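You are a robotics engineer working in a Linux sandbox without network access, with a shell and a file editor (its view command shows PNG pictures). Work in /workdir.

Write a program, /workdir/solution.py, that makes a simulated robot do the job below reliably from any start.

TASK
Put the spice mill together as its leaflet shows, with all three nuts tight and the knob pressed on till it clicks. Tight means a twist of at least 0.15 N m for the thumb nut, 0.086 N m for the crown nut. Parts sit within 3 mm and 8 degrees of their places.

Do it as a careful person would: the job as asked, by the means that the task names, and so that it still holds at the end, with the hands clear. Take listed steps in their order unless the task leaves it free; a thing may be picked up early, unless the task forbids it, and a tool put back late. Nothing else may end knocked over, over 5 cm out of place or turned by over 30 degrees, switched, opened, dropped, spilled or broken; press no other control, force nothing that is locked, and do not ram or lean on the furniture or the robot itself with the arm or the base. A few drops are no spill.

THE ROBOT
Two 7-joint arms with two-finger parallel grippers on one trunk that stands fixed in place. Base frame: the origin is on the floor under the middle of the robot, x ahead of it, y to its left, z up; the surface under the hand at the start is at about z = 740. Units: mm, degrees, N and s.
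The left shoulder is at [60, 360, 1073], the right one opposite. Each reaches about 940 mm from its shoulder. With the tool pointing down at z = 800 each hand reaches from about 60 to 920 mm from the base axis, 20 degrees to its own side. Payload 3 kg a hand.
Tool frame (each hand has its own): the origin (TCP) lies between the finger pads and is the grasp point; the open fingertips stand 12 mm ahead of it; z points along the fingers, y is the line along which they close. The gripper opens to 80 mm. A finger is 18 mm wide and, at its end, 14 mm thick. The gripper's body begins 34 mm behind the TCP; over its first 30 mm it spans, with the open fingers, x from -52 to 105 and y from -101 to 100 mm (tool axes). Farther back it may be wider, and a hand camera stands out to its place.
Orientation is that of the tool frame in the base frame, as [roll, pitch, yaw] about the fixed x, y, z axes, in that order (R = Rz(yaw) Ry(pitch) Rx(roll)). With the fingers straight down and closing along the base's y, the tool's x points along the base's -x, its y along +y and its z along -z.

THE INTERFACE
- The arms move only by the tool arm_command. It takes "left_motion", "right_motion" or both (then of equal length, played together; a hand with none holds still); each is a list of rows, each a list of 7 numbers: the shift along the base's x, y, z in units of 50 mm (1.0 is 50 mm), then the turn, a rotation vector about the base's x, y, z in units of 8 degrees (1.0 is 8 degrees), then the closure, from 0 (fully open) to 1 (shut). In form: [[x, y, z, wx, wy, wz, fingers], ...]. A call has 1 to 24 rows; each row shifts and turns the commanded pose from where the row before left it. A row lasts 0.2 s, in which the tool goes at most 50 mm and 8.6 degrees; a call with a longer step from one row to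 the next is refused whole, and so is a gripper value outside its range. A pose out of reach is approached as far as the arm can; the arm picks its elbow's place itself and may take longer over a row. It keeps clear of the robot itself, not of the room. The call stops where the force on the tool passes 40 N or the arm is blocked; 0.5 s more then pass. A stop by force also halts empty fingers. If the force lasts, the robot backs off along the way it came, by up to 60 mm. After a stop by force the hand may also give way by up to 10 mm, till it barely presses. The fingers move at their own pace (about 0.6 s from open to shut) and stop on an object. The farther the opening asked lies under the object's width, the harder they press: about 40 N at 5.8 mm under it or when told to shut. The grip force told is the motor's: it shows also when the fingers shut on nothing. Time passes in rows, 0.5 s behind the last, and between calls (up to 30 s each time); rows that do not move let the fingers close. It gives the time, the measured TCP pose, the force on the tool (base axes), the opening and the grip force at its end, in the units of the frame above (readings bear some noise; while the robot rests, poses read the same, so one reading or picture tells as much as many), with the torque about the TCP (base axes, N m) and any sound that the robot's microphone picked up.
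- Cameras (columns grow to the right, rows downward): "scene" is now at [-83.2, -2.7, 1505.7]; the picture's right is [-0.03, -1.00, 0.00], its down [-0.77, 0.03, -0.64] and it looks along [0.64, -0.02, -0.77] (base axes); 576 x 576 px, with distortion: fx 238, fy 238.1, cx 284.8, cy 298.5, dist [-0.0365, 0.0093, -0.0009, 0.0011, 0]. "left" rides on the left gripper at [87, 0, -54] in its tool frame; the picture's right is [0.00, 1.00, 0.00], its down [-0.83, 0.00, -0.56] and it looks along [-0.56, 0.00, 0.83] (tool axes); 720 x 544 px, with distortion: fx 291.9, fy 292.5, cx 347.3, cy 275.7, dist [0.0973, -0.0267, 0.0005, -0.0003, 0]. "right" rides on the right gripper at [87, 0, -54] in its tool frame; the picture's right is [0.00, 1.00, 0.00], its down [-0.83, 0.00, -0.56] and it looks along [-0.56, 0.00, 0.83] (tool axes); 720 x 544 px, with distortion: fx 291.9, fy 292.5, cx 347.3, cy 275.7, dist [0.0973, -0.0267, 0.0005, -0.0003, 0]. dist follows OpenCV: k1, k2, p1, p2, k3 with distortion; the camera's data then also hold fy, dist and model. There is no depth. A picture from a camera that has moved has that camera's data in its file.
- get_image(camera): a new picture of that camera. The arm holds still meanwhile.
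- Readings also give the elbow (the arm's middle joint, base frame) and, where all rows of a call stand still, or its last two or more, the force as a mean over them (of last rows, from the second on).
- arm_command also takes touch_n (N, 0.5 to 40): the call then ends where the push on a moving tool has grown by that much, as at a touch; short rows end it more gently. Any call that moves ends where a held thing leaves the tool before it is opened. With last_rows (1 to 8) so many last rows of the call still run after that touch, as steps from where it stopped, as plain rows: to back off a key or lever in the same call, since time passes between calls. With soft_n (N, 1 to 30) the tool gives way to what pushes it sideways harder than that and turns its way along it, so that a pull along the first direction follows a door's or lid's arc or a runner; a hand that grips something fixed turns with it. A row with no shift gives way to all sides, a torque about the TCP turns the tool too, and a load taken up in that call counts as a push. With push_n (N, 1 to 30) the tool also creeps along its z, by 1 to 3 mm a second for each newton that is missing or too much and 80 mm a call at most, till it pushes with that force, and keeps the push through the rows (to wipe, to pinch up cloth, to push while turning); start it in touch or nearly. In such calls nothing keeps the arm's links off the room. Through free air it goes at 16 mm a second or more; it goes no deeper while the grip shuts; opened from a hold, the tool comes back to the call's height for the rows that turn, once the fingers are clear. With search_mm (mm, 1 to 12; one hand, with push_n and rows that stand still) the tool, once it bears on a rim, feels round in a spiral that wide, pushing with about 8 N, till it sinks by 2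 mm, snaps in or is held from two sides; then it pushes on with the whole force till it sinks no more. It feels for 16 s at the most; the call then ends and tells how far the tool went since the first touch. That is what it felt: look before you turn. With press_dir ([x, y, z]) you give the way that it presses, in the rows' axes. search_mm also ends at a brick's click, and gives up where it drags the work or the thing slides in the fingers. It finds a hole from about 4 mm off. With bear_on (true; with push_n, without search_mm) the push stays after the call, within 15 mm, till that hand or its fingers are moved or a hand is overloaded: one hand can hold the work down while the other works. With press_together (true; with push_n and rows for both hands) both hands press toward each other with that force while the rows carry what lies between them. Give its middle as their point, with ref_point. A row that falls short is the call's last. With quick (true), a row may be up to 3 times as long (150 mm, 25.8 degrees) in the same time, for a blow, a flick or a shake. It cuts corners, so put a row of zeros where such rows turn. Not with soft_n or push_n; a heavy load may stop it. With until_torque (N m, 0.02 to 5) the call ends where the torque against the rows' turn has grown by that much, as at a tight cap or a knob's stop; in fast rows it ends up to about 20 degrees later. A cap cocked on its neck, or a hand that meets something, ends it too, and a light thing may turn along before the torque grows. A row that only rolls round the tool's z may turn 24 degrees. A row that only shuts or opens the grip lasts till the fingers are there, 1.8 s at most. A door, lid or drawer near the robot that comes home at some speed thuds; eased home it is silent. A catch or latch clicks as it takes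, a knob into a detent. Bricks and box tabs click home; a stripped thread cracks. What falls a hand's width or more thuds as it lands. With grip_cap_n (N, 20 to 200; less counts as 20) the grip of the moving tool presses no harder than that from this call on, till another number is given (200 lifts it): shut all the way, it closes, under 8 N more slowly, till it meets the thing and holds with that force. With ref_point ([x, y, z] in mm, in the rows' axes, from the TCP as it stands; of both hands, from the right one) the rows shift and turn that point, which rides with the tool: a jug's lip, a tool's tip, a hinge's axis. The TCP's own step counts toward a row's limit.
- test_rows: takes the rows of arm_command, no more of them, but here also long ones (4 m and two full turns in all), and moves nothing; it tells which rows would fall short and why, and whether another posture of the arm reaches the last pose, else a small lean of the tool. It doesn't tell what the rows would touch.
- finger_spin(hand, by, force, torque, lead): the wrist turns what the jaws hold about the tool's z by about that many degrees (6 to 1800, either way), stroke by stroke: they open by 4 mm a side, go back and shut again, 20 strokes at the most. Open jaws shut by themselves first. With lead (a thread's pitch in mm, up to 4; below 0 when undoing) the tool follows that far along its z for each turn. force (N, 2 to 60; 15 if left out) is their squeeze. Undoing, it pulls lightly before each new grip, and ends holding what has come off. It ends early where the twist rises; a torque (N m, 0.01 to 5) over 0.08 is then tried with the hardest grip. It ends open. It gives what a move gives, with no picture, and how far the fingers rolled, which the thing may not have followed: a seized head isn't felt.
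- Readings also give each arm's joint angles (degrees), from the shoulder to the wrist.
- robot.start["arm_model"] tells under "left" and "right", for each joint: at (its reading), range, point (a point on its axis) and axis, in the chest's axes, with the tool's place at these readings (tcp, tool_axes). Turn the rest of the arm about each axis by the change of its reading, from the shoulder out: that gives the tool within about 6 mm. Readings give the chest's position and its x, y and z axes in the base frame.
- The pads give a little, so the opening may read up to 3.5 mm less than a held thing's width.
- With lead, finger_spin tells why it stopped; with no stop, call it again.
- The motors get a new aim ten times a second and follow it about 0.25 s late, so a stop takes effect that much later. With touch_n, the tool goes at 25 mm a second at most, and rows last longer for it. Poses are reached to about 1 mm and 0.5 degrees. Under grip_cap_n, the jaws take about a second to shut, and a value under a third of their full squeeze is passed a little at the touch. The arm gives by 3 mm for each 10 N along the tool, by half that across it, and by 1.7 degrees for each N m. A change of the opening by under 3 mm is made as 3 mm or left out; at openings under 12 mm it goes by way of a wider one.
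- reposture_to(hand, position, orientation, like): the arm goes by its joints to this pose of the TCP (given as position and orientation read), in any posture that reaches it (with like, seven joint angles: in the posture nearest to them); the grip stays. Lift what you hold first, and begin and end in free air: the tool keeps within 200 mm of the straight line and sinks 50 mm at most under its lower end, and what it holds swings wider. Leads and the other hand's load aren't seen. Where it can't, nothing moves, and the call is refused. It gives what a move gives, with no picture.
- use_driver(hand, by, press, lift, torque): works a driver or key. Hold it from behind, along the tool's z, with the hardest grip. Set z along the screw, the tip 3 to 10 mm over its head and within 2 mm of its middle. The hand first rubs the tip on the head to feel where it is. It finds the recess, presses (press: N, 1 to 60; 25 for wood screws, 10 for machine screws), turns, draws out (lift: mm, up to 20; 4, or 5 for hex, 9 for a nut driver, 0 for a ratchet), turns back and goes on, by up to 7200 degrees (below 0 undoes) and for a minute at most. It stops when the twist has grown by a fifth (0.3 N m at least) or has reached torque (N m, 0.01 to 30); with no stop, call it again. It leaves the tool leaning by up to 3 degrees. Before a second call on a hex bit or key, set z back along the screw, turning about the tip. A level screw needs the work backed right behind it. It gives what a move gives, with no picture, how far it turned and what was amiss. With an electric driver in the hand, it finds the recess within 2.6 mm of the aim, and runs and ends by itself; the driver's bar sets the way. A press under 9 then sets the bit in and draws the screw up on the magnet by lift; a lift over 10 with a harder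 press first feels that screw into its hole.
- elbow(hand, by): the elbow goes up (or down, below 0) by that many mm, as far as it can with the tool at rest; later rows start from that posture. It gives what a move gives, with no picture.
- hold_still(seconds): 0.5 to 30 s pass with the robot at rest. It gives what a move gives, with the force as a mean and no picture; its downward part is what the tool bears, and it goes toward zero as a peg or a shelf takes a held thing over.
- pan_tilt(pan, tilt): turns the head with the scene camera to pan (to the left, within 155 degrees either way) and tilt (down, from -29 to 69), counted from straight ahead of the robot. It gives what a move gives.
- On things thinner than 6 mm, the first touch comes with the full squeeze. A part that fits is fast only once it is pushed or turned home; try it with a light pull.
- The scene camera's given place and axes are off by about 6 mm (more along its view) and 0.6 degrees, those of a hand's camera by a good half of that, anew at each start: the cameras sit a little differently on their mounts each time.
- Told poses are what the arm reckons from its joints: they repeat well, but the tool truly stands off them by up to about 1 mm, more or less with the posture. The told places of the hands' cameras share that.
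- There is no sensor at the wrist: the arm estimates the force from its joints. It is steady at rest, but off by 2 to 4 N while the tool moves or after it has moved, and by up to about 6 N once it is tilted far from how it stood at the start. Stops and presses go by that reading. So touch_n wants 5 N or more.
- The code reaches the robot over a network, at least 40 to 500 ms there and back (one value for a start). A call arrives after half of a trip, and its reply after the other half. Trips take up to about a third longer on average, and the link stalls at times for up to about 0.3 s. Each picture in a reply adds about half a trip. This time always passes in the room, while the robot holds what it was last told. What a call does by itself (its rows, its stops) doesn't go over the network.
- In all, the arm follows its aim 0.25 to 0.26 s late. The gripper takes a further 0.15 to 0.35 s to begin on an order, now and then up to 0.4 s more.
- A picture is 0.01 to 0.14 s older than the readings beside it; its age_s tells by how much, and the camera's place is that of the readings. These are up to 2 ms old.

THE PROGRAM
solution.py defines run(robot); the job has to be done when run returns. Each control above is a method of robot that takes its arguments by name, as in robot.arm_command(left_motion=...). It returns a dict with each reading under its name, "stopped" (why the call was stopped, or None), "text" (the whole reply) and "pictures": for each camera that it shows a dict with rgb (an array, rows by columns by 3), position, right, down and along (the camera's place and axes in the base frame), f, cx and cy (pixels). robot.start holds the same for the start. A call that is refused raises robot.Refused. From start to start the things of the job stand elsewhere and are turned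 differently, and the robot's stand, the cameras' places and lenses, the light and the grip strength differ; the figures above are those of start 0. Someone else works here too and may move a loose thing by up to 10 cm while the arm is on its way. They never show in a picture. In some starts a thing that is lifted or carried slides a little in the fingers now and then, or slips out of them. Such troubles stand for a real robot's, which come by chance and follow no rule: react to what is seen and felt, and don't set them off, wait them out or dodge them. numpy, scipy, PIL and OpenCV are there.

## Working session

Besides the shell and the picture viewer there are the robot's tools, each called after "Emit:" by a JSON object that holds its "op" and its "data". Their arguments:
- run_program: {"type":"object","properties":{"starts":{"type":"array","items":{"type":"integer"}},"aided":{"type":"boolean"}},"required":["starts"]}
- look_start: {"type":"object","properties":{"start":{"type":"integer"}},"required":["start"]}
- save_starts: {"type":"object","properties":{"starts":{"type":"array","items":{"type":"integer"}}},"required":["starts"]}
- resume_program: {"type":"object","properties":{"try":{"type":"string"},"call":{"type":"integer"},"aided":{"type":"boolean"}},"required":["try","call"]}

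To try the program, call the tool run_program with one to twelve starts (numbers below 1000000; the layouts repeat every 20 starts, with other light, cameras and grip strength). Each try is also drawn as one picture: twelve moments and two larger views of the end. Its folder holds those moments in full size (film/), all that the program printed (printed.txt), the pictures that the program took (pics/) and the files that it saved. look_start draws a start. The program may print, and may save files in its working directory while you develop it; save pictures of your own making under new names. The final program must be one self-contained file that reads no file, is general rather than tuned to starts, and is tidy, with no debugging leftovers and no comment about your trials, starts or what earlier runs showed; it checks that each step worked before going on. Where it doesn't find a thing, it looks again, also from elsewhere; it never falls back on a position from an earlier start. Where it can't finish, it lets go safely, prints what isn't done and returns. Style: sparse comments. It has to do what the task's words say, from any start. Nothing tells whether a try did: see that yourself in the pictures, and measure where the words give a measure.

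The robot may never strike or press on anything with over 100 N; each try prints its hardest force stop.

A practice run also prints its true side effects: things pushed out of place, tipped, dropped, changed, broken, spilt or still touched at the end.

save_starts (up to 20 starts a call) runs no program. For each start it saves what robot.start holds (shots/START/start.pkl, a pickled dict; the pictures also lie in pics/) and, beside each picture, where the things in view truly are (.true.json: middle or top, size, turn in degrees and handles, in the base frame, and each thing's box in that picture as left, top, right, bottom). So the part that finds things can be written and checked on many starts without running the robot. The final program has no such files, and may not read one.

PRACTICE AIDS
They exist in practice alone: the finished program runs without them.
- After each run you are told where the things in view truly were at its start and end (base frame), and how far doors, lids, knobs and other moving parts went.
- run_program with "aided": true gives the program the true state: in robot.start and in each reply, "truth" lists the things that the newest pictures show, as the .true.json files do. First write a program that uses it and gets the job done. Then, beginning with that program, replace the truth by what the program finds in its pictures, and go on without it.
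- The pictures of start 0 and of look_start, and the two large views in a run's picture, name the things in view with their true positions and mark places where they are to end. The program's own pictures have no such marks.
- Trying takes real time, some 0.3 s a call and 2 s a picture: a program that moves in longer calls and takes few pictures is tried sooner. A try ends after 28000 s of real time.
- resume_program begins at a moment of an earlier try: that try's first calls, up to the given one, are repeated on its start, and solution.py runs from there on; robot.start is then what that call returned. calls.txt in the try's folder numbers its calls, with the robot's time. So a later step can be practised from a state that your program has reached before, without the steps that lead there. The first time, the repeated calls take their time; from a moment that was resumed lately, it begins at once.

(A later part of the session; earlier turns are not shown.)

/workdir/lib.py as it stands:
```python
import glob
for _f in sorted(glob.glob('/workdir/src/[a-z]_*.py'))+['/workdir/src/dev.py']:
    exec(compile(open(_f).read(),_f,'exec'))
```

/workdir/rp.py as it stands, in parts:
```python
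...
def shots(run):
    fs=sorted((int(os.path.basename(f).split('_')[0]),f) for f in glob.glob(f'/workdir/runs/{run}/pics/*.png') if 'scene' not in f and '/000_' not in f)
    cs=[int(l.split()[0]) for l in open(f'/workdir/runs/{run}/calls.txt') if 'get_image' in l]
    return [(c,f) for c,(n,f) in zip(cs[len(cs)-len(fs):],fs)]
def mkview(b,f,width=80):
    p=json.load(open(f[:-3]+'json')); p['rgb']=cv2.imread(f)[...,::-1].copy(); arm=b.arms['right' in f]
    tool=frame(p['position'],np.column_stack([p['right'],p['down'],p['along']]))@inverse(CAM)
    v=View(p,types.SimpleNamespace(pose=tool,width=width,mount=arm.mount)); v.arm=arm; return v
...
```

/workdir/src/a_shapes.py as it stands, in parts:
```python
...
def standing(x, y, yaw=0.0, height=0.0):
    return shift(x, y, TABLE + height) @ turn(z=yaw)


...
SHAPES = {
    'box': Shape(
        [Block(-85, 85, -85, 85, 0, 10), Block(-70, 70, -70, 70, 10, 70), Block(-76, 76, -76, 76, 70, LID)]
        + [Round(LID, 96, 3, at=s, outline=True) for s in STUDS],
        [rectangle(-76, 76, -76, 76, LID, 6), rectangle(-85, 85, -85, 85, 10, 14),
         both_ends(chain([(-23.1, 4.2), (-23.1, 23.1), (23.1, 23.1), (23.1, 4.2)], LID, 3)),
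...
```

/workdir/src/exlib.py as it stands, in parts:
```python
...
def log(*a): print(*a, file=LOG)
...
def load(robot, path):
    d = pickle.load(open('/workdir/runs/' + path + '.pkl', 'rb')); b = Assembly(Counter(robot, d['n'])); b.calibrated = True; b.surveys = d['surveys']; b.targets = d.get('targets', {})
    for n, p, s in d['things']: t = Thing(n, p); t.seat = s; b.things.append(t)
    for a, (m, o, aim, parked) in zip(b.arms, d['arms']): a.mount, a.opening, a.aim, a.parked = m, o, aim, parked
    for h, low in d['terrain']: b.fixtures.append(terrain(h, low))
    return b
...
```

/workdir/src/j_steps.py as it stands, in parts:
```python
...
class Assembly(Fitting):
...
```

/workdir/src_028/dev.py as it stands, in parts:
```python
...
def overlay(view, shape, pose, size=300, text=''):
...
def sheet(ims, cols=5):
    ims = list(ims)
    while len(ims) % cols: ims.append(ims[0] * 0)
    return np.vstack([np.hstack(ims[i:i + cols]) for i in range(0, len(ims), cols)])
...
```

```bash
cd /workdir && cat src/j_steps.py src/dev.py src/exlib.py src/o1.py build.sh lg.sh
```

```text
# ---------------------------------------------------------------- fitting parts

class Fitting(Placing):
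    def seatings(self, arm, hold, thing, seat, opening, ways=None):
        """The turns of a seat in the box at which the hand can hold the thing there, best first.
        ways are the directions in the box that the hand may face, each with the arc that it has to roll through."""
        found = []
        yaws = np.arange(0, 360, thing.name != 'spindle' and thing.shape.period or 15)
        if ways:
            yaws = [way - facing(seat @ inverse(hold)) for way, _ in ways]
        for yaw, arc in zip(yaws, [arc for _, arc in ways] if ways else itertools.repeat(0)):
            turned = seat @ turn(z=yaw)
            tool = self.box.pose @ turned @ inverse(hold)
            if lean_of(tool) < 70 and arm.reaches(tool, roll=arc) and self.clearance(arm, tool, opening, self.mill + [thing]) > 8:
                room = self.clearance(arm, tool, opening, [thing])
                if room > 0.2:
                    strain = arm.strain(tool) if lean_of(tool) > 20 else abs(arm.wrist_angle(tool)) / 30
                    found.append((min(room, 10) - strain, turned))
        return [turned for _, turned in sorted(found, key=lambda pair: -pair[0])]

    def look_at_mill(self, arm, tool, twice=True):
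        """Measures the box, and checks what the hand holds, from over a tool pose."""
        top = self.CRUISE + 15 - self.lowest(arm, tool)
        views = self.looks(arm, tool, (top, top + 25), twice and (top, top + 25))
        self.find_box(views, 10)
        if arm.load and self.has_slid(arm, views[-1]):
            self.slides[arm.load.name] += 1
            if self.slides[arm.load.name] < 3:
                raise Failed('the %s has slid in the fingers' % arm.load.name)
        return views

    def bring(self, thing, seat, ways=None, drop=0.0):
        """Fetches the thing and holds it high by its seat. Returns the arm, the seat as turned, and the views."""
        self.targets[thing.name], release = seat, raised(seat, drop)
        arm = self.fetch(thing, lambda g: self.seatings(g.arm, g.hold, thing, release, g.span + 10, ways))
        release = self.seatings(arm, arm.grasp.hold, thing, release, arm.grasp.span + 10, ways)[0]
        tool = self.box.pose @ release @ inverse(arm.hold)
        if norm(seat[:2, 3]) < 1 and seat[2, 3] > 100:
            beside = [tool @ shift(y=y) for y in (-70, 70)]
            tool = min(beside, key=lambda pose: norm(spot(pose) - arm.shoulder))
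        return arm, raised(release, -drop), self.look_at_mill(arm, tool, drop > 0)

    def leave(self, arm, seat):
        thing = arm.load
        self.let_go(arm)
        thing.seat, thing.pose = seat, self.box.pose @ seat
        self.rise(arm)
        return thing

    def height_off(self, views, thing):
        """How far over its seat the thing shows; infinite where it doesn't show there."""
        self.hide(views, thing)
        pose, support = refine(views, thing.shape, thing.pose, (0.4, 0.4, 5, 0.01, 0.01, 3), reaches=(5, 3, 2, 1.5))
        self.note('seated', thing, views, pose, support)
        return pose[2, 3] - thing.pose[2, 3] if support > 0.4 else np.inf

    def confirm(self, arm, thing):
        """Looks, if need be from more sides, whether the thing sits at its seat."""
        if abs(self.height_off([arm.view()], thing)) > 2:
            views = self.look_at_mill(arm, tool_at(spot(thing.pose), facing(arm.aim)))
            if abs(self.height_off(views, thing)) > 2.5:
                self.forget(thing)
                raise Failed('the %s does not sit at its place' % thing.name)

    def stack(self, name, height, entry, drop=0.0, yaw=0.0, slack=1.5):
        """Puts a part on the mill's axis; with drop it slides the last of the way, where the hand can't follow."""
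        if not any(thing.name == name for thing in self.mill):
            arm, seat, _ = self.bring(self.loose(name), shift(z=height) @ turn(z=yaw), drop=drop)
            self.sink(arm, self.box.pose @ raised(seat, drop), entry - height - drop, 0.0 if drop else 1.0, slack)
            self.confirm(arm, self.leave(arm, seat))

    def find_crank(self, views):
        """Measures where the crank points and how it hangs."""
        crank = self.named('crank')[0]
        self.hide(views, crank)
        moves = [turn(z=yaw) @ turn(y=droop) for yaw in range(-15, 15) for droop in (0, 2.5, 5)]
        seats = [shift(z=133) @ turn(z=yaw) for yaw in range(0, 360, 30)]
        scores = np.array([rate(views, crank.shape, self.box.pose @ seat, moves, 1.0) for seat in seats])
        i, j = np.unravel_index(scores.argmax(), scores.shape)
        pose = self.box.pose @ seats[i] @ moves[j]
        pose, support = refine(views, crank.shape, pose, (0.5, 0.5, 1, 0.01, 2, 5), pose[:3, :3])
        self.note('crank', crank, views, pose, support)
        if support < 0.4:
            raise Failed('the crank does not show on the spindle')
        crank.pose, crank.seat = pose, inverse(self.box.pose) @ pose
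        return yaw_of(crank.seat)

    def swing(self, arm, by, step):
        """Takes the hand round the mill's axis."""
        axis = frame(spot(self.box.pose))
        shares = np.linspace(0, 1, int(abs(by) / step) + 2)[1:]
        if not arm.play([axis @ turn(z=by * s) @ inverse(axis) @ arm.aim for s in shares]):
            raise Failed('the crank does not turn')

    def wind(self, arm, nut, thread, way):
        """Runs a nut down in strokes until the twist is felt. way is where the hand faces at mid-stroke."""
        height = nut.seat[2, 3]

        def tool(yaw):
            return self.box.pose @ tool_at([*nut.seat[:2, 3], height + thread.tips + 12], way + yaw)

        top = self.CRUISE - self.lowest(arm, tool(0))
        if apart(arm.aim, tool(0)) > 5:
            self.travel(arm, raised(tool(0), top), alone=False)
        arm.grip(thread.opening)
        arm.move(raised(tool(0), arm.aim[2, 3] - tool(0)[2, 3]))
        if not arm.ease(tool(0), 10):
            raise Failed('the hand met something at the %s' % nut.name)
        arm.settle(tool(0))
        yaw, cap, free = 0.0, 20, []
        for _ in range(60):
            arm.regrip(thread.opening, nut.seat[2, 3] - height, thread.arc - yaw, cap)
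            nut.seat[2, 3] = height
            if not thread.opening - 11 < arm.width < thread.opening - 4:
                self.forget(nut)
                raise Undone('the %s is not between the fingers' % nut.name)
            yaw, felt = thread.arc, []
            if len(free) < 8 or height > thread.tight + 0.8 * thread.pitch:
                free.append(arm.torque[2])
                step = 2 * thread.arc
            else:
                step = 20
            while yaw > -thread.arc:
                step = min(step, yaw + thread.arc)
                if not arm.play(arm.rolls(arm.aim, -step)):
                    raise Failed('the hand was stopped at the %s' % nut.name)
                yaw -= step
                height = max(height - thread.pitch * step / 360, thread.tight)
                felt.append(arm.torque[2] - np.median(free))
                if len(felt) >= 8 and np.mean(felt[-8:]) > thread.twist + 0.065:
                    self.trace(arm, 'tight %s' % np.round(felt, 2))
                    arm.grip(thread.opening + 3, grip_cap_n=200)
                    nut.seat[2, 3] = thread.tight
                    nut.pose = self.box.pose @ nut.seat
                    return
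                step = 4 if max(felt[-2:]) > 0.1 else 20
            self.trace(arm, 'stroke %.1f %s' % (height, np.round(felt, 2)))
            if len(felt) == 1:
                free.append(arm.torque[2])
            elif len(felt) > 12 and np.median(felt) > 0.09:
                cap = 200
        raise Failed('the %s does not get tight' % nut.name)


# ---------------------------------------------------------------- the leaflet's steps

# heights of the nut's foot when set on and when tight, its pitch, the twist asked for,
# and the hand's stroke: half arc, opening, fingertips over the nut's foot
Thread = collections.namedtuple('Thread', 'loose tight pitch twist arc opening tips')
THUMB = Thread(88.0, 81.3, 1.0, 0.15, 50, 30.5, 7.0)
CROWN = Thread(145.7, 141.3, 0.8, 0.086, 45, 29.5, 3.0)
DRAWER_SEAT = shift(0, -70, 10)

# the drawer's way in, by its right rear corner: place in the box, yaw and dip. The corner comes down on the base plate
# and enters first, then the side finds the slot's wall and the rest swings in
DRAWER_WAY = [shift(x, y, 10 + z) @ turn(z=yaw) @ turn(x=-dip) @ shift(-29, -100) for x, y, z, yaw, dip in (
    (26, -83, 3.5, 8, 3), (26, -74, 3.5, 8, 3), (26, -74, -1, 8, 3), (26, -66, -1, 8, 3), (30.5, -66, -1, 8, 3),
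    (31, -66, -1, 0, 3), (29.5, -50, -1, 0, 2), (29, -18, -0.3, 0, 0))]


class Assembly(Fitting):
    def insert_drawer(self):
        self.place_box()
        drawer = self.loose('drawer')
        arm = self.fetch(drawer, lambda g: all(self.seatings(g.arm, g.hold, drawer, DRAWER_WAY[k], 72) for k in (0, -1)),
                         [Thing('corridor', self.box.pose, CORRIDOR)])
        self.look_at_mill(arm, self.box.pose @ DRAWER_WAY[0] @ inverse(arm.hold))
        tools = [self.box.pose @ pose @ inverse(arm.hold) for pose in DRAWER_WAY]
        arm.move(raised(tools[0], 25), step=20)
        if not arm.ease(tools[0], 10):
            raise Failed('the drawer met something before the box')
        arm.settle(tools[0])
        if not self.slips_in(arm, tools[1:-1]) or not arm.ease(tools[-1], 14):
            arm.move(tools[-2], tools[0], step=8)
            raise Failed('the drawer does not go in')
        self.leave(arm, DRAWER_WAY[-1])

    def slips_in(self, arm, poses):
        """Whether the hand gets through the poses without shoving the box, which gives way unfelt; the other hand watches it."""
        watcher = arm.other
        self.travel(watcher, tool_at(spot(self.box.pose) + [-10, 130 * watcher.sign, 190], -75 * watcher.sign), OPEN, alone=False)
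        self.find_box([watcher.view()])
        before = self.box.pose
        went = all(arm.ease(pose, 14) for pose in poses)
        after, support = refine(self.hide([watcher.view()], self.box), self.box.shape, before, UPRIGHT, reaches=(20, 12, 7, 4, 2, 1.5))
        self.trace(arm, 'drawer started %s %.1f %.2f' % (went, apart(before, after), support))
        self.park(watcher)
        if support > 0.45:
            self.set_box(after)
        arm.check_grip()
        return went and support > 0.45 and apart(before, after) < 5

    def close_drawer(self):
        drawer = self.named('drawer')[0]
        for _ in range(4):
            pusher = tool_at([0, -106.5, 36], 90)
            arm = min(self.arms, key=lambda arm: arm.strain(self.box.pose @ pusher) + arm.parked)
            self.look_at_mill(arm, self.box.pose @ shift(y=-30) @ pusher)
            out = self.drawer_out([arm.view()], drawer)
            if out < 1.5:
                return
            start = self.box.pose @ shift(y=-out - 10) @ pusher
            self.travel(arm, raised(start, 30), 0)
            if not arm.ease(start, 10):
                raise Failed('the hand met something before the drawer')
            arm.ease(self.box.pose @ shift(y=1.5) @ pusher, 15)
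            arm.move(self.box.pose @ shift(y=-15) @ pusher, step=15)
            self.rise(arm)
        raise Failed('the drawer does not shut')

    def drawer_out(self, views, drawer):
        """Measures how far the drawer stands out."""
        self.hide(views, drawer)
        outs = np.arange(-2, 100, 1.0)
        knob = self.box.pose @ DRAWER_SEAT @ shift(0, -8, 20) @ turn(x=90)
        scores = [rate(views, SHAPES['drawer knob'], knob @ shift(z=out), [np.eye(4)], 0.6)[0] for out in outs]
        drawer.seat = shift(y=-outs[np.argmax(scores)]) @ DRAWER_SEAT
        drawer.pose = self.box.pose @ drawer.seat
        self.note('out', Thing('drawer knob', knob), views, knob @ shift(z=outs[np.argmax(scores)]), max(scores))
        return outs[np.argmax(scores)]

    def set_thumb_nut(self, stud):
        if any(t.name == 'thumb nut' and norm(t.seat[:2, 3] - stud) < 1 for t in self.mill[1:]):
            return
        nuts = [t for t in self.named('thumb nut') if t.seat is None] or [self.loose('thumb nut')]
        nut = max(nuts, key=lambda t: t.pose[1, 3] * np.sign(apply(self.box.pose, (*stud, 0))[1] - self.box.pose[1, 3]))
        arm, seat, _ = self.bring(nut, shift(*stud, THUMB.loose), [(bearing(stud) + 180, THUMB.arc)])
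        self.sink(arm, self.box.pose @ seat, 96 - THUMB.loose, 1.0, 2.5)
        arm.grip(THUMB.opening)
        arm.load, nut.seat, nut.pose = None, seat, self.box.pose @ seat

    def tighten_thumb_nut(self, stud):
        nut = min((t for t in self.mill if t.name == 'thumb nut'), key=lambda t: norm(t.seat[:2, 3] - stud))
        way = bearing(stud) + 180
        tool = self.box.pose @ tool_at([*stud, 100], way)
        arm = min((arm for arm in self.arms if arm.reaches(tool, 0, THUMB.arc)), key=lambda arm: apart(arm.aim, tool), default=None)
        if not arm:
            raise Failed('the thumb nut is out of reach')
        self.park(arm.other)
        self.wind(arm, nut, THUMB, way)
        self.rise(arm)
        views = self.look_at_mill(arm, tool)
        if abs(self.height_off(views, nut)) > 2.5:
            raise Failed('the thumb nut is not down on the hopper')

    def fit_crank(self):
        crank = self.loose('crank')
        arm = min(self.arms, key=lambda arm: arm.parked)
        views = self.look_at_mill(arm, tool_at(spot(self.box.pose), bearing(spot(self.box.pose) - arm.shoulder)))
        spindle = self.named('spindle')[0]
        self.hide(views, spindle)
        pose, _ = sweep(views, SHAPES['square'], spindle.pose, 1.5, 0.5, range(-45, 45, 3))
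        pose, support = refine(views, SHAPES['square'], pose, (1, 1, 0.5, 0.01, 0.01, 5), reaches=(2, 1.5, 1.5))
        self.note('square', Thing('square', spindle.pose), views, pose, support)
        if support < 0.4:
            raise Failed("the spindle's square does not show")
        yaw = wrap(yaw_of(pose) - yaw_of(self.box.pose), 90)
        arm, seat, _ = self.bring(crank, shift(z=133.5) @ turn(z=yaw))
        self.sink(arm, self.box.pose @ seat, TIP - 133.5, 0.5)
        self.swing(arm, -yaw_of(inverse(self.box.pose) @ arm.pose @ arm.hold), 4)
        self.leave(arm, shift(z=133))
        self.find_crank(self.look_at_mill(arm, arm.aim))

    def tighten_crown_nut(self):
        """One hand forks the crank's end, so that the spindle can't turn along."""
        arm, helper = self.arms
        nut = self.named('crown nut')[0]
        yaw = self.find_crank(self.look_at_mill(arm, self.box.pose @ tool_at([0, 0, 160], 90)))
        if abs(yaw) > 25:
            yaw = self.point_crank()
        fork = self.box.pose @ turn(z=yaw) @ tool_at([78, 0, 136], 180, 65)
        self.travel(helper, fork @ shift(z=-45), 50)
        if not helper.ease(fork, 10):
            raise Failed('the hand met something at the crank')
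        helper.settle(fork)
        helper.grip(20.5)
        self.swing(helper, -yaw, 3)
        self.wind(arm, nut, CROWN, 0)
        self.rise(arm)
        helper.grip(40)
        helper.move(helper.aim @ shift(z=-45), step=15)
        views = self.look_at_mill(arm, self.box.pose @ tool_at([0, 0, 160], 90))
        self.find_crank(views)
        if abs(self.height_off(views, nut)) > 2.5:
            raise Failed('the crown nut is not down on the crank')

    def press_knob(self):
        knob, crank = self.loose('knob'), self.named('crank')[0]
        pin = shift(CRANK_THROW, 0, 8)
        arm, seat, views = self.bring(knob, frame(spot(crank.seat @ pin)), [(0, 0), (180, 0)])
        self.find_crank(views)
        seat[:3, 3] = spot(crank.seat @ pin)
        arm.clicked = False
        self.sink(arm, self.box.pose @ seat, 13, 0.0, 5.0)
        for force in (12, 18, 24, 30, 30, 30):
            if not arm.clicked:
                arm.play([arm.aim] * 6, push_n=force)
                self.trace(arm, 'push %.1f' % self.left_to_go(arm, self.box.pose @ seat))
        if not arm.clicked:
            raise Failed('the knob does not click')
        arm.play([arm.aim] * 4, push_n=2)
        self.leave(arm, seat)

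    def point_crank(self):
        """Nudges the crank, between nearly shut fingers, to where the leaflet has it. Returns what is left."""
        crank, knobs = self.named('crank')[0], [t for t in self.mill if t.name == 'knob']
        cage, height = (27.5, 172) if knobs else (19.5, 144)
        arm = self.arms[1]
        for trial in range(6):
            yaw = self.find_crank(self.look_at_mill(arm, self.box.pose @ turn(z=yaw_of(crank.seat)) @ tool_at([50, 0, height], 180)))
            for knob in knobs:
                knob.seat = crank.seat @ shift(CRANK_THROW, 0, 8)
                knob.pose = self.box.pose @ knob.seat
            if abs(yaw) < 1 + trial / 4:
                return yaw
            tool = self.box.pose @ turn(z=yaw) @ tool_at([CRANK_THROW if knobs else 50, 0, height], 180)
            self.travel(arm, raised(tool, 30), cage + 14)
            if not arm.ease(tool, 8):
                raise Failed('the hand met something at the crank')
            arm.settle(tool)
            arm.grip(cage)
            self.swing(arm, -yaw, 1.5)
            arm.settle(self.box.pose @ turn(z=-yaw) @ inverse(self.box.pose) @ tool)
            arm.grip(cage + 12)
            self.rise(arm)
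        raise Failed('the crank does not stay where it should point')

    def recover(self):
        """Frees the hands after a step that went wrong; what one still holds goes back where it was."""
        for arm in self.arms:
            if arm.load and arm.grip(0) < arm.grasp.span / 2:
                self.forget(arm.load)
                arm.load = None
            if not arm.load and arm.opening < 28:
                arm.grip(max(arm.width + 8, arm.opening), grip_cap_n=200)
            if not arm.load and lean_of(arm.aim) > 50:
                arm.move(arm.aim @ shift(z=-45), step=15)
            self.rise(arm)
        for arm in self.arms:
            if arm.load:
                self.put_down(arm, arm.origin, arm.origin)

    def steps(self):
        yield 'the drawer', self.insert_drawer
        yield 'shutting the drawer', self.close_drawer
        yield 'the spindle', lambda: self.stack('spindle', 48, BUSH)
        yield 'the cone burr', lambda: self.stack('cone', 66.5, TIP, 40.5)
        yield 'the ring burr', lambda: self.stack('ring', 70, TIP, 29)
        yield 'the spacer', lambda: self.stack('spacer', 86.5, TIP, 13)
        yield 'the hopper', lambda: self.stack('hopper', LID, TIP - 30, yaw=-45)
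        for order, stud in zip(('first', 'second'), STUDS):
            yield 'the %s thumb nut' % order, functools.partial(self.set_thumb_nut, stud)
            yield 'tightening the %s thumb nut' % order, functools.partial(self.tighten_thumb_nut, stud)
        yield 'the washer', lambda: self.stack('washer', 120, TIP)
        yield 'the collar', lambda: self.stack('collar', 125, TIP)
        yield 'the crank', self.fit_crank
        yield 'the crown nut', lambda: self.stack('crown nut', CROWN.loose, TIP, slack=2.2)
        yield 'tightening the crown nut', self.tighten_crown_nut
        yield 'the knob', self.press_knob
        yield 'pointing the crank', self.point_crank

    def work(self, index=0, unsure=True):
        steps, failures = list(self.steps()), collections.Counter()
        while index < len(steps) and failures[index] < 6:
            try:
                if unsure:
                    self.recover()
                    self.survey()
                    unsure = False
                steps[index][1]()
                self.note_step(index, steps[index][0])
                index += 1
            except (Failed, self.robot.Refused) as trouble:
                print('Trouble with %s: %s.' % (steps[index][0], trouble))
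                self.note_trouble()
                failures[index] += 1
                index -= isinstance(trouble, Undone)
                unsure = True
        try:
            self.recover()
            for arm in self.arms:
                self.park(arm)
        except (Failed, self.robot.Refused) as trouble:
            print('The hands are not back at rest: %s.' % trouble)
        undone = ', '.join(name for name, _ in steps[index:])
        print('Not done: %s.' % undone if undone else 'The spice mill is put together.')


def run(robot):
    Assembly(robot).work()


# ---------------- dev tail
import pickle, time, os
np.set_printoptions(precision=2, suppress=True, linewidth=200)
NAMES = {'spice mill box': 'box', 'mill drawer': 'drawer', 'mill spindle': 'spindle', 'cone burr': 'cone', 'ring burr': 'ring', 'brass spacer': 'spacer', 'mill hopper': 'hopper', 'nylon washer': 'washer', 'copper collar': 'collar', 'mill crank': 'crank', 'thumb nut': 'thumb nut', 'crown nut': 'crown nut', 'crank knob': 'knob', 'spindle block': 'block'}
def true_pose(t):
    n = NAMES[t['name']]; x, y, z = t['centre']; a = t['yaw']
    if n == 'drawer': return standing(x, y, a) @ shift(0, -35.5, 0)
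    if n == 'crank': return standing(x, y, a) @ shift(-36, 0, 0)
    if n == 'hopper': return standing(x, y, a - 45)
    if n == 'spindle': return standing(x, y, a, 6)
    if n == 'knob' and t['tilt'] > 45: return standing(x, y, a, 13) @ turn(y=-90) @ shift(z=-17)
    return standing(x, y, a)
def truths(things):
    return [(NAMES[t['name']], true_pose(t)) for t in things if t['name'] in NAMES]
def overlay(view, shape, pose, size=300, text=''):
    e = view.edges(shape, pose); allp = view.pixels(apply(pose, shape.skin))
    uv = view.pixels(apply(pose, e[:, :3])) if len(e) else np.zeros((0, 2))
    mid = (allp.min(0) + allp.max(0)) / 2; half = min(max((allp.max(0) - allp.min(0)).max() / 2 + 14, 30), 330); s = size / 2 / half
    M = np.array([[-s, 0, size / 2 + s * mid[0]], [0, -s, size / 2 + s * mid[1]]])
    a = cv2.warpAffine(np.ascontiguousarray(view.picture['rgb'][..., ::-1]), M, (size, size), flags=cv2.INTER_CUBIC)
    a = np.clip((a / 255.) ** .8 * 255, 0, 255).astype(np.uint8)
    for u in uv @ M[:, :2].T + M[:, 2]: cv2.circle(a, (int(round(u[0])), int(round(u[1]))), 1, (255, 255, 0), -1)
    cv2.putText(a, text, (3, 14), 0, .45, (0, 255, 255), 1)
    return a
def sheet(ims, cols=5):
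    ims = list(ims)
    while len(ims) % cols: ims.append(ims[0] * 0)
    return np.vstack([np.hstack(ims[i:i + cols]) for i in range(0, len(ims), cols)])
def fmt(p): return f'[{p[0,3]:.2f} {p[1,3]:.2f} {p[2,3]-TABLE:.2f} yaw {yaw_of(p):.2f} tilt {tilt_of(p):.2f}]'
def state(arm, tag=''):
    print(f'  {tag} t={arm.reading["time_s"]} {arm.side} p={spot(arm.pose)-[0,0,TABLE]} err={spot(arm.pose)-spot(arm.aim)} rot={rotation_between(arm.aim,arm.pose)} F={arm.force} T={arm.torque} w={arm.width} gf={arm.reading[arm.side+"_grip_force"]} stop={arm.stopped}', extra(arm.reading))
def extra(r):
    return [l for l in r['text'].split('\n') if not l.startswith(('left_', 'right_', 'time_s', 'chest', 'head pan')) and 'joints allow' not in l and l != r['stopped']]
IMS = []; LOG = open('log.txt', 'w', buffering=1); TRUTH = {}
def log(*a): print(*a, file=LOG)
def show(view, shape, pose, text=''):
    IMS.append(overlay(view, shape, pose, size=220, text=f'{len(IMS)} {text}')); n = (len(IMS) - 1) // 40
    cv2.imwrite(f'sheet{n}.jpg', sheet(IMS[40 * n:], 8))
def note(self, tag, thing, views, pose, support, was=None):
    was = thing.pose if was is None else was; err = ''
    ts = [t for t in self.robot.truth if NAMES.get(t['name']) == thing.name]
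    if ts:
        c = apply(pose, thing.shape.middle); t = min(ts, key=lambda t: norm(c - t['centre'])); err = f'ERR {(c - t["centre"]).round(1)} true yaw {t["yaw"]} tilt {t["tilt"]}'
    log(f'#{len(IMS)} c{self.robot.n} {tag} {thing.name} {fmt(pose)} d={spot(pose) - spot(was)} r={rotation_between(was, pose)} s={support:.2f} {err}')
    if tag != 'spotted' or support < .5: show(views[-1], thing.shape, pose, f'{tag} {thing.name} {support:.2f}')
def trace(self, arm, tag):
    log(f'  c{self.robot.n} {tag} | t={arm.reading["time_s"]} {arm.side} p={(spot(arm.pose)-[0,0,TABLE]).round(1)} F={arm.force} w={arm.width}', (arm.stopped or '')[:70], [l[:150] for l in extra(arm.reading) if not l.startswith('stops so')] or '')
def note_step(self, index, name):
    log(f'=== done {index} {name} call {self.robot.n} t={self.arms[0].reading["time_s"]}'); save(self, f'step{index}')
def note_trouble(self):
    import traceback; log('!!! TROUBLE', ' < '.join(f'{f.name}:{f.lineno}' for f in traceback.extract_tb(sys.exc_info()[2])[::-1]), sys.exc_info()[1])
    for a in self.arms: trace(self, a, 'state')
    if hasattr(self, 'patience'):
        self.patience -= 1
        if self.patience < 0: raise SystemExit('out of patience')
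import sys
Bench.note, Bench.trace, Bench.note_step, Bench.note_trouble = note, trace, note_step, note_trouble
class Counter:
    def __init__(self, robot, n=0): self.robot, self.n, self.start, self.Refused, self.truth = robot, n, robot.start, robot.Refused, []
    def __getattr__(self, k):
        f = getattr(self.robot, k)
        def g(**a):
            self.n += 1; r = f(**a)
            if k == 'get_image': self.truth = r.get('truth') or []
            elif 'heard' in r['text'] or (r['stopped'] and 'as was asked' not in r['stopped']): log(f'  c{self.n} EVENT', (r['stopped'] or '')[:160], [l[:100] for l in extra(r)])
            return r
        return g
def save(b, name):
    d = dict(n=b.robot.n, things=[(t.name, t.pose, t.seat) for t in b.things], surveys=b.surveys, terrain=[(f.shape.heights, f.shape.low) for f in b.fixtures], targets=b.targets,
             arms=[(a.mount, a.opening, a.aim, a.parked) for a in b.arms])
    pickle.dump(d, open(name + '.pkl', 'wb'))
def load(robot, path):
    d = pickle.load(open('/workdir/runs/' + path + '.pkl', 'rb')); b = Assembly(Counter(robot, d['n'])); b.calibrated = True; b.surveys = d['surveys']; b.targets = d.get('targets', {})
    for n, p, s in d['things']: t = Thing(n, p); t.seat = s; b.things.append(t)
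    for a, (m, o, aim, parked) in zip(b.arms, d['arms']): a.mount, a.opening, a.aim, a.parked = m, o, aim, parked
    for h, low in d['terrain']: b.fixtures.append(terrain(h, low))
    return b
def terrain(h, low):
    t = Terrain.__new__(Terrain); t.heights, t.low = h, low
    t.field = t.distances(); t.high = low + 4 * (np.array(t.field.shape) - 1)
    t.skin, t.radius, t.height, t.middle = np.zeros((0, 3)), np.inf, 0.0, low
    return Thing('clutter', standing(0, 0), t)
def run(robot):
    b = Assembly(Counter(robot)); b.patience = PATIENCE
    if LAST is not None: steps = list(b.steps())[:LAST]; b.steps = lambda: steps
    b.work()
PATIENCE, LAST = 4, None
PATIENCE, LAST = 4, None
#!/bin/bash
cd /workdir; cat src/[a-z]_*.py ${1:+src/dev.py} "$@" > solution.py; python3 -m py_compile solution.py
#!/bin/bash
# lg.sh RUN PATTERN [grep options]
r=$1; p=$2; shift; shift
grep -v -E "spotted|stroke|state \|" runs/$r/log.txt | sed -E 's/ r=\[[^]]*\]//; s/tilt 0.0[01]//; s/  +/ /g; s/; the commanded pose is now the measured one//; s/\(the readings are from after the stop\)//; s/stopped in row ([0-9]+) \([a-z]+ hand\): the force on the tool changed by as much?/TOUCH/; s/ \| t=[0-9.]+//' | awk -v a=${A:-0} -v b=${B:-9999} '{if (match($0,/ c[0-9]+ /)) c=substr($0,RSTART+2,RLENGTH-3)+0; if (c>=a && c<=b) print}' | grep -E "$@" "$p" | cut -c1-${W:-165}
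```

```bash
cd /workdir && nproc && free -g | head -2 && cat ed.py rp.py && ls runs | tail -20 && for s in 1 2 3 4 5 6 7 8 9 10; do echo "--- $s"; W=150 ./lg.sh 029_start$s "TROUBLE|left the tool|SLID|thud"; done
```

```text
2
               total        used        free      shared  buff/cache   available
Mem:               3           0           3           0           0           3
def edit(p, *pairs):
    p='/workdir/src/'+p; s=open(p).read()
    for a,b in pairs:
        assert s.count(a)>=1,(p,a)
        s=s.replace(a,b)
    open(p,'w').write(s)
def between(p,a,b,new):
    p='/workdir/src/'+p; s=open(p).read(); i=s.index(a); j=s.index(b,i) if b else len(s)
    open(p,'w').write(s[:i]+new+s[j:])
# replay helpers: views from a run's saved pictures
from lib import *
import json, types, sys, resource
class R:
    start=pickle.load(open('/workdir/shots/1/start.pkl','rb')); Refused=Exception
CAM=frame([87,0,-54],np.column_stack([[0,1,0],[-0.829,0,-0.559],[-0.559,0,0.829]]))
def shots(run):
    fs=sorted((int(os.path.basename(f).split('_')[0]),f) for f in glob.glob(f'/workdir/runs/{run}/pics/*.png') if 'scene' not in f and '/000_' not in f)
    cs=[int(l.split()[0]) for l in open(f'/workdir/runs/{run}/calls.txt') if 'get_image' in l]
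    return [(c,f) for c,(n,f) in zip(cs[len(cs)-len(fs):],fs)]
def mkview(b,f,width=80):
    p=json.load(open(f[:-3]+'json')); p['rgb']=cv2.imread(f)[...,::-1].copy(); arm=b.arms['right' in f]
    tool=frame(p['position'],np.column_stack([p['right'],p['down'],p['along']]))@inverse(CAM)
    v=View(p,types.SimpleNamespace(pose=tool,width=width,mount=arm.mount)); v.arm=arm; return v
def mem(): return resource.getrusage(resource.RUSAGE_SELF).ru_maxrss//1024
def survey(run,first=0,b=None):
    b=b or Assembly(R); fs=[f for n,f in shots(run) if n>=first][:16]; b.log=[]
    Bench.note=lambda self,tag,thing,views,pose,support,was=None: b.log.append((thing.name,pose,support)) if tag=='spotted' else None
    b.overview=lambda:[mkview(b,f) for f in fs[:8]]; b.box_views=lambda:[mkview(b,f) for f in fs[8:]]
    b.survey(); return b
if __name__=='__main__':
    print('base',mem()); t=time.time(); b=survey(sys.argv[1],int(sys.argv[2])); print(mem(),'MB',time.time()-t)
    for n,p,s in b.log: print(n,fmt(p),round(s,2))
028_start6
028_start7
028_start8
028_start9
029_start1
029_start10
029_start2
029_start3
029_start4
029_start5
029_start6
029_start7
029_start8
029_start9
030_start7
031_start5
032_start5
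033_start2
034_start2
035_start3
--- 1
!!! TROUBLE pick:1275 < fetch:1444 < bring:1632 < stack:1665 < <lambda>:1947 < work:1967 the hopper is not where it was
!!! TROUBLE put_down:1347 < carry:1414 < fetch:1441 < bring:1632 < press_knob:1887 < work:1967 the knob did not come down level
!!! TROUBLE travel:781 < overview:1012 < survey:995 < work:1965 the right hand was stopped on its way: out of reach
!!! TROUBLE travel:781 < overview:1012 < survey:995 < work:1965 the right hand was stopped on its way: out of reach
!!! TROUBLE travel:781 < box_views:1023 < survey:997 < work:1965 the right hand was stopped on its way: out of reach
--- 2
!!! TROUBLE travel:781 < put_down:1334 < carry:1414 < fetch:1441 < bring:1632 < set_thumb_nut:1824 < work:1967 the right hand was stopped on its way: 
!!! TROUBLE travel:781 < put_down:1334 < carry:1414 < fetch:1441 < bring:1632 < set_thumb_nut:1824 < work:1967 the right hand was stopped on its way: 
!!! TROUBLE travel:781 < overview:1012 < survey:995 < work:1965 the right hand was stopped on its way: out of reach
!!! TROUBLE travel:781 < overview:1012 < survey:995 < work:1965 the right hand was stopped on its way: out of reach
!!! TROUBLE travel:781 < put_down:1334 < carry:1414 < fetch:1441 < bring:1632 < set_thumb_nut:1824 < work:1967 the right hand was stopped on its way: 
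--- 3
 c44 EVENT stopped in row 9 (left hand): the held thing left the tool []
 c44 moved box 15 left p=[717.7 103.4 94. ] F=[ 0.8 -0.7 1.5] w=26.4 stopped in row 9 (left hand): the held thing left the tool; the comman 
!!! TROUBLE move_box:1589 < place_box:1468 < insert_drawer:1760 < work:1967 the box did not come along
 c93 EVENT stopped in row 10 (left hand): the held thing left the tool []
 c93 moved box 11 left p=[718.2 85.6 93.7] F=[-1.3 -0.4 3.1] w=42.8 stopped in row 10 (left hand): the held thing left the tool; the comma 
!!! TROUBLE move_box:1589 < place_box:1468 < insert_drawer:1760 < work:1967 the box did not come along
 c142 EVENT stopped in row 9 (left hand): the held thing left the tool []
 c142 moved box 7 left p=[601. 52.5 92.9] F=[2.8 1.2 3.8] w=0.0 stopped in row 9 (left hand): the held thing left the tool; the comman 
!!! TROUBLE move_box:1589 < place_box:1468 < insert_drawer:1760 < work:1967 the box did not come along
!!! TROUBLE wind:1739 < tighten_thumb_nut:1837 < work:1967 the thumb nut does not get tight
 c1408 EVENT stopped in row 3 (right hand): the held thing left the tool []
!!! TROUBLE pick:1293 < fetch:1444 < bring:1632 < stack:1665 < <lambda>:1954 < work:1967 the crown nut could not be lifted
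--- 4
 c45 EVENT stopped in row 10 (right hand): the held thing left the tool []
 c45 moved box 12 right p=[637.5 -77.5 93.1] F=[0.6 1.2 1. ] w=0.0 stopped in row 10 (right hand): the held thing left the tool; the comm 
!!! TROUBLE move_box:1589 < place_box:1468 < insert_drawer:1760 < work:1967 the box did not come along
 c95 EVENT stopped in row 10 (left hand): the held thing left the tool []
 c95 moved box 8 left p=[671.8 -8.3 92.7] F=[-0.5 -2.1 -0.3] w=42.8 stopped in row 10 (left hand): the held thing left the tool; the comma 
!!! TROUBLE move_box:1589 < place_box:1468 < insert_drawer:1760 < work:1967 the box did not come along
!!! TROUBLE travel:781 < looks:1240 < look_at_mill:1621 < bring:1638 < fit_crank:1855 < work:1967 the right hand was stopped on its way: out of reach
!!! TROUBLE swing:1690 < fit_crank:1857 < work:1967 the crank does not turn
!!! TROUBLE travel:781 < looks:1240 < look_at_mill:1621 < bring:1638 < fit_crank:1855 < work:1967 the right hand was stopped on its way: out of reach
--- 5
 c66 EVENT stopped in row 9 (left hand): the held thing left the tool []
 c66 moved box 25 left p=[664.8 28. 92.8] F=[ 1.4 0.9 -1.2] w=0.0 stopped in row 9 (left hand): the held thing left the tool; the comman 
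!!! TROUBLE move_box:1589 < place_box:1468 < insert_drawer:1760 < work:1967 the box did not come along
 c116 EVENT stopped in row 9 (left hand): the held thing left the tool []
 c116 moved box 21 left p=[639.3 -0.7 93. ] F=[ 1.8 0.3 -0.1] w=0.0 stopped in row 9 (left hand): the held thing left the tool; the comman 
!!! TROUBLE move_box:1589 < place_box:1468 < insert_drawer:1760 < work:1967 the box did not come along
 c166 EVENT stopped in row 10 (right hand): the held thing left the tool []
 c166 moved box 18 right p=[700.1 -52. 93. ] F=[-2.1 0.3 0.3] w=0.0 stopped in row 10 (right hand): the held thing left the tool; the comm 
!!! TROUBLE move_box:1589 < place_box:1468 < insert_drawer:1760 < work:1967 the box did not come along
 c215 EVENT stopped in row 9 (right hand): the held thing left the tool []
 c215 moved box 14 right p=[718.6 -36.5 91.9] F=[-1.1 0.3 1.1] w=0.0 stopped in row 9 (right hand): the held thing left the tool; the comma 
!!! TROUBLE move_box:1589 < place_box:1468 < insert_drawer:1760 < work:1967 the box did not come along
 c263 EVENT stopped in row 10 (right hand): the held thing left the tool []
 c263 moved box 10 right p=[637.9 11.6 92.9] F=[-1.2 0.3 2. ] w=0.0 stopped in row 10 (right hand): the held thing left the tool; the comm 
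!!! TROUBLE move_box:1589 < place_box:1468 < insert_drawer:1760 < work:1967 the box did not come along
--- 6
!!! TROUBLE put_down:1347 < carry:1414 < place_box:1473 < insert_drawer:1760 < work:1967 the knob did not come down level
 c120 EVENT stopped in row 5 (left hand): the held thing left the tool ['stops so far: 1, the hardest at 45 N']
 c120 moved box 3 left p=[628.4 4.4 91.8] F=[-0.1 -1.2 1.6] w=0.0 stopped in row 5 (left hand): the held thing left the tool; the comman 
!!! TROUBLE move_box:1589 < place_box:1468 < insert_drawer:1760 < work:1967 the box did not come along
 c217 EVENT stopped in row 4 (right hand): the held thing left the tool ['heard: thud', 'stops so far: 1, the hardest at 45 N']
!!! TROUBLE travel:781 < looks:1240 < look_at_mill:1621 < insert_drawer:1764 < work:1967 the right hand was stopped on its way: stopped in row 4 (righ
 c484 EVENT stopped in row 7 (right hand): the held thing left the tool ['heard: thud', 'stops so far: 1, the hardest at 45 N']
!!! TROUBLE travel:781 < looks:1240 < look_at_mill:1621 < bring:1638 < set_thumb_nut:1824 < work:1967 the right hand was stopped on its way: stopped i
!!! TROUBLE spot_box:1030 < survey:996 < work:1965 the box is not to be seen
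--- 7
 c45 EVENT stopped in row 15 (right hand): the held thing left the tool []
 c45 moved box 14 right p=[726.7 -9.4 93.2] F=[-1.2 0.9 0.2] w=0.0 stopped in row 15 (right hand): the held thing left the tool; the comm 
!!! TROUBLE move_box:1589 < place_box:1468 < insert_drawer:1760 < work:1967 the box did not come along
 c117 SLID 2.6 right p=[481. -53.2 214.2] F=[ 1. 1.4 -0.1] w=58.1 
!!! TROUBLE look_at_mill:1626 < insert_drawer:1764 < work:1967 the drawer has slid in the fingers
 c121 SLID 3.3 right p=[ 482.3 -138.7 71.7] F=[-0.1 -0.7 0.5] w=58.1 
 c349 SLID 3.0 left p=[648.5 -18.5 228.3] F=[ 1.1 -1.4 -2.6] w=20.5 
!!! TROUBLE look_at_mill:1626 < bring:1638 < stack:1665 < <lambda>:1947 < work:1967 the hopper has slid in the fingers
 c1046 EVENT stopped in row 7 (right hand): the held thing left the tool ['heard: thud, thud']
!!! TROUBLE travel:781 < looks:1240 < look_at_mill:1621 < bring:1638 < press_knob:1887 < work:1967 the right hand was stopped on its way: stopped in r
!!! TROUBLE spot_box:1030 < survey:996 < work:1965 the box is not to be seen
--- 8
 c45 EVENT stopped in row 7 (right hand): the held thing left the tool []
 c45 moved box 6 right p=[610.6 46.9 94. ] F=[1.3 0.2 1.1] w=8.4 stopped in row 7 (right hand): the held thing left the tool; the comma 
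!!! TROUBLE move_box:1589 < place_box:1468 < insert_drawer:1760 < work:1967 the box did not come along
 c94 EVENT stopped in row 6 (right hand): the held thing left the tool ['stops so far: 1, the hardest at 40 N']
 c94 moved box 4 right p=[596.8 57.6 93.3] F=[-1.1 0.1 -2.2] w=0.0 stopped in row 6 (right hand): the held thing left the tool; the comma 
!!! TROUBLE move_box:1589 < place_box:1468 < insert_drawer:1760 < work:1967 the box did not come along
!!! TROUBLE route:773 < travel:780 < looks:1240 < look_at_mill:1621 < fit_crank:1859 < work:1967 there is no free way for the right hand
!!! TROUBLE route:773 < travel:780 < overview:1012 < survey:995 < work:1965 there is no free way for the right hand
!!! TROUBLE route:773 < travel:780 < overview:1012 < survey:995 < work:1965 there is no free way for the right hand
--- 9
 c69 EVENT stopped in row 9 (left hand): the held thing left the tool []
 c69 moved box 7 left p=[602.3 65.9 93.6] F=[-0.4 -1.1 0.3] w=0.0 stopped in row 9 (left hand): the held thing left the tool; the comman 
!!! TROUBLE move_box:1589 < place_box:1468 < insert_drawer:1760 < work:1967 the box did not come along
 c288 EVENT stopped in row 3 (left hand): the held thing left the tool []
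!!! TROUBLE pick:1293 < fetch:1444 < bring:1632 < stack:1665 < <lambda>:1947 < work:1967 the hopper could not be lifted
!!! TROUBLE pick:1275 < fetch:1444 < bring:1632 < stack:1665 < <lambda>:1947 < work:1967 the hopper is not where it was
!!! TROUBLE sink:1330 < stack:1666 < <lambda>:1952 < work:1967 the collar does not go down
 c853 SLID 1.9 right p=[ 632.5 -126.2 60.5] F=[-0.1 0.5 0.5] w=34.3 
 c910 SLID 3.0 right p=[625. 103.4 196. ] F=[-0.2 0.2 0.2] w=34.3 
!!! TROUBLE look_at_mill:1626 < bring:1638 < stack:1665 < <lambda>:1952 < work:1967 the collar has slid in the fingers
--- 10
!!! TROUBLE vantage:1232 < looks:1240 < look_at_mill:1621 < fit_crank:1859 < work:1967 there is no place to look from
!!! TROUBLE spot_box:1030 < survey:996 < work:1965 the box is not to be seen
!!! TROUBLE spot_box:1030 < survey:996 < work:1965 the box is not to be seen
!!! TROUBLE spot_box:1030 < survey:996 < work:1965 the box is not to be seen
!!! TROUBLE spot_box:1030 < survey:996 < work:1965 the box is not to be seen
```

```bash
cd /workdir && cat lib.py | head -30; for s in 1 2 3 6 7; do grep -E "(found|held) drawer" runs/029_start$s/log.txt | cut -c1-200; done; ls runs/029_start1/pics | head -5
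```

```text
import glob
for _f in sorted(glob.glob('/workdir/src/[a-z]_*.py'))+['/workdir/src/dev.py']:
    exec(compile(open(_f).read(),_f,'exec'))
#13 c40 found drawer [720.87 -256.36 -0.49 yaw 179.04 tilt 0.00] d=[-0.56  0.96 -1.73] r=[ 0.   -0.   -0.22] s=0.45 ERR [-1.7  0.1 -0.7] true yaw 179.0 tilt 0
#14 c50 held drawer [720.53 -256.37 -0.07 yaw 178.92 tilt 0.12] d=[-0.78  0.    0.42] r=[ 0.07  0.1  -0.13] s=0.62 ERR [-1.1  0.1 -0.4] true yaw 179.0 tilt 0
#16 c55 held drawer [471.78 19.64 189.15 yaw -82.24 tilt 3.14] d=[ 0.35 -0.72  0.44] r=[-0.15  0.22 -0.18] s=0.66 ERR [-0.  -0.4 -0.1] true yaw -82.0 tilt 3
#7 c82 found drawer [469.14 -116.42 0.21 yaw 163.96 tilt 0.00] d=[-0.1  -0.66  0.27] r=[-0.    0.   -0.32] s=0.51 ERR [-0.7 -1.5 -0. ] true yaw 164.0 tilt 0
#8 c92 held drawer [469.48 -115.28 -0.25 yaw 163.88 tilt 0.34] d=[ 0.89  0.98 -0.46] r=[-0.3  -0.16 -0.08] s=0.58 ERR [ 0.6 -0.3 -0.3] true yaw 164.0 tilt 0
#9 c95 held drawer [485.98 -295.29 45.31 yaw 133.90 tilt 0.31] d=[ 1.37  1.23 -0.4 ] r=[-0.22  0.16 -0.16] s=0.52 ERR [-0.5  0.1  0.2] true yaw 134.0 tilt 0
#10 c104 found drawer [485.20 -295.57 -0.41 yaw 134.12 tilt 0.00] d=[-0.22 -0.36 -0.41] r=[-0.    0.   -0.15] s=0.51 ERR [-0.3 -1.3 -0.7] true yaw 134.0 tilt 0
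#11 c110 held drawer [485.89 -295.46 -0.16 yaw 134.08 tilt 0.30] d=[0.72 0.09 0.25] r=[-0.29  0.1  -0.04] s=0.61 ERR [-0.6 -0.1 -0.2] true yaw 134.0 tilt 0
#13 c115 held drawer [414.07 -75.90 189.42 yaw -81.96 tilt 2.96] d=[-0.62 -0.2   0.6 ] r=[-0.09 -0.06 -0.08] s=0.55 ERR [ 0.2 -0.8  0.3] true yaw -82.0 tilt 3
#67 c238 found drawer [542.03 -117.65 -0.60 yaw -84.60 tilt 0.00] d=[-0.34 -0.84  0.48] r=[0.   0.   0.25] s=0.68 ERR [-0.6 -0.3 -0.9] true yaw -85.0 tilt 0
#68 c244 held drawer [542.63 -116.95 -1.49 yaw -84.85 tilt 0.17] d=[ 0.6   0.65 -0.89] r=[ 0.14  0.09 -0.25] s=0.57 ERR [ 0.   0.2 -1.8] true yaw -85.0 tilt 0
#70 c249 held drawer [466.79 38.83 187.19 yaw -79.49 tilt 2.96] d=[ 0.93  0.63 -1.14] r=[ 0.15 -0.03 -0.18] s=0.66 ERR [ 0.7  0.4 -1.9] true yaw -80.0 tilt 3
#68 c183 found drawer [645.44 -158.71 -0.24 yaw 78.97 tilt 0.00] d=[-0.89  0.38 -0.19] r=[ 0.    0.   -0.19] s=0.46 ERR [-0.4 -0.9 -0.5] true yaw 79.0 tilt 0
#69 c193 held drawer [646.07 -158.69 0.94 yaw 78.94 tilt 0.29] d=[0.13 0.11 1.17] r=[ 0.25 -0.14 -0.03] s=0.41 ERR [-0.8 -1.   0.6] true yaw 79.0 tilt 0
#70 c196 held drawer [652.17 -372.98 45.21 yaw 19.09 tilt 0.78] d=[ 1.51  0.83 -0.75] r=[ 0.37 -0.83 -0.18] s=0.37 ERR [ 0.3  0.6 -0.2] true yaw 19.0 tilt 0
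#71 c205 found drawer [651.61 -374.05 0.54 yaw 19.35 tilt 0.00] d=[-0.04 -0.52  0.54] r=[0.  0.  0.2] s=0.66 ERR [-0.2 -0.6  0.3] true yaw 19.0 tilt 0
#72 c215 held drawer [650.79 -371.95 0.61 yaw 19.33 tilt 0.15] d=[-0.96  2.06  0.07] r=[-0.15 -0.02 -0.02] s=0.53 ERR [-1.   1.6  0.3] true yaw 19.0 tilt 0
#83 c259 found drawer [646.18 -384.18 0.42 yaw 6.21 tilt 0.00] d=[-0.39  1.13 -0.28] r=[ 0.    0.   -0.01] s=0.69 ERR [ 0.3 -0.9  0.2] true yaw 6.0 tilt 0
#84 c269 held drawer [645.91 -384.06 0.62 yaw 6.17 tilt 0.24] d=[0.12 0.16 0.19] r=[-0.24  0.03 -0.05] s=0.53 ERR [0.1 0.3 0.2] true yaw 6.0 tilt 0
#86 c274 held drawer [493.86 -17.57 187.83 yaw -78.37 tilt 2.21] d=[ 0.83 -0.27 -0.51] r=[-0.   -0.81 -0.28] s=0.54 ERR [ 0.3 -1.2  0.2] true yaw -78.0 tilt 3
#20 c106 found drawer [489.51 -152.97 0.81 yaw 30.82 tilt 0.00] d=[ 0.02 -0.31  0.04] r=[-0.   -0.   -0.03] s=0.65 ERR [-0.7 -0.5  0.6] true yaw 31.0 tilt 0
#21 c112 held drawer [488.82 -153.17 1.07 yaw 30.73 tilt 0.31] d=[-0.86 -0.29  0.26] r=[ 0.08  0.3  -0.09] s=0.70 ERR [-0.2 -0.7  1. ] true yaw 31.0 tilt 0
#23 c117 held drawer [460.89 -59.14 190.23 yaw -72.96 tilt 6.85] d=[-4.55 -0.99  2.55] r=[-1.    3.51 -0.27] s=0.51 ERR [-3.2 -1.1  0.6] true yaw -73.0 tilt 3
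#24 c121 held drawer [487.76 -149.15 43.76 yaw 30.73 tilt 3.73] d=[-3.6   5.13 -1.69] r=[3.31 2.02 0.09] s=0.64 ERR [-0.7  1.2  0.8] true yaw 31.0 tilt 4
#26 c165 found drawer [489.29 -152.83 0.61 yaw 31.09 tilt 0.00] d=[0.47 0.48 0.82] r=[-0.   -0.    0.31] s=0.69 ERR [-1.  -0.4  0.4] true yaw 31.0 tilt 0
#27 c172 held drawer [488.68 -152.34 0.82 yaw 31.07 tilt 0.14] d=[-0.84  0.35  0.21] r=[ 0.12  0.07 -0.01] s=0.70 ERR [-1.6  1.   0.7] true yaw 31.0 tilt 0
#29 c177 held drawer [464.81 -55.65 188.25 yaw -73.04 tilt 3.04] d=[ 0.29  0.71 -0.07] r=[ 0.1   0.07 -0.23] s=0.59 ERR [0.7 1.  0.1] true yaw -73.0 tilt 3
000_left.json
000_left.png
000_right.json
000_right.png
000_scene.json
```

```bash
cd /workdir && cat > dr.py <<'E'
from rp import *
import re
b=Assembly(R)
def mount(run):
    import pickle
    d=pickle.load(open(f'/workdir/runs/{run}/step0.pkl','rb'))
    for a,(m,*_) in zip(b.arms,d['arms']): a.mount=m
SETS=[]
for s in (1,2,3,4,6,7,8,9,10):
    run=f'029_start{s}'
    try: mount(run)
    except Exception as e: continue
    sh=dict(shots(run)); keys=sorted(sh)
    for l in open(f'runs/{run}/log.txt'):
        m=re.match(r'#\d+ c(\d+) found drawer \[(\S+) (\S+) (\S+) yaw (\S+)',l)
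        if m:
            c=int(m[1]); i=keys.index(c); pose=standing(float(m[2]),float(m[3]),float(m[5]),float(m[4]))
            vs=[mkview(b,sh[k],78) for k in keys[i-1:i+1]]
            SETS.append((run,vs,pose))
if __name__=='__main__':
    print(len(SETS))
    ims=[overlay(v,SHAPES['drawer'],p,size=500,text=r) for r,vs,p in SETS[::4][:3] for v in vs]
    cv2.imwrite('pics/t.png',sheet(ims,3))
E
python3 dr.py
```

```text
14
```

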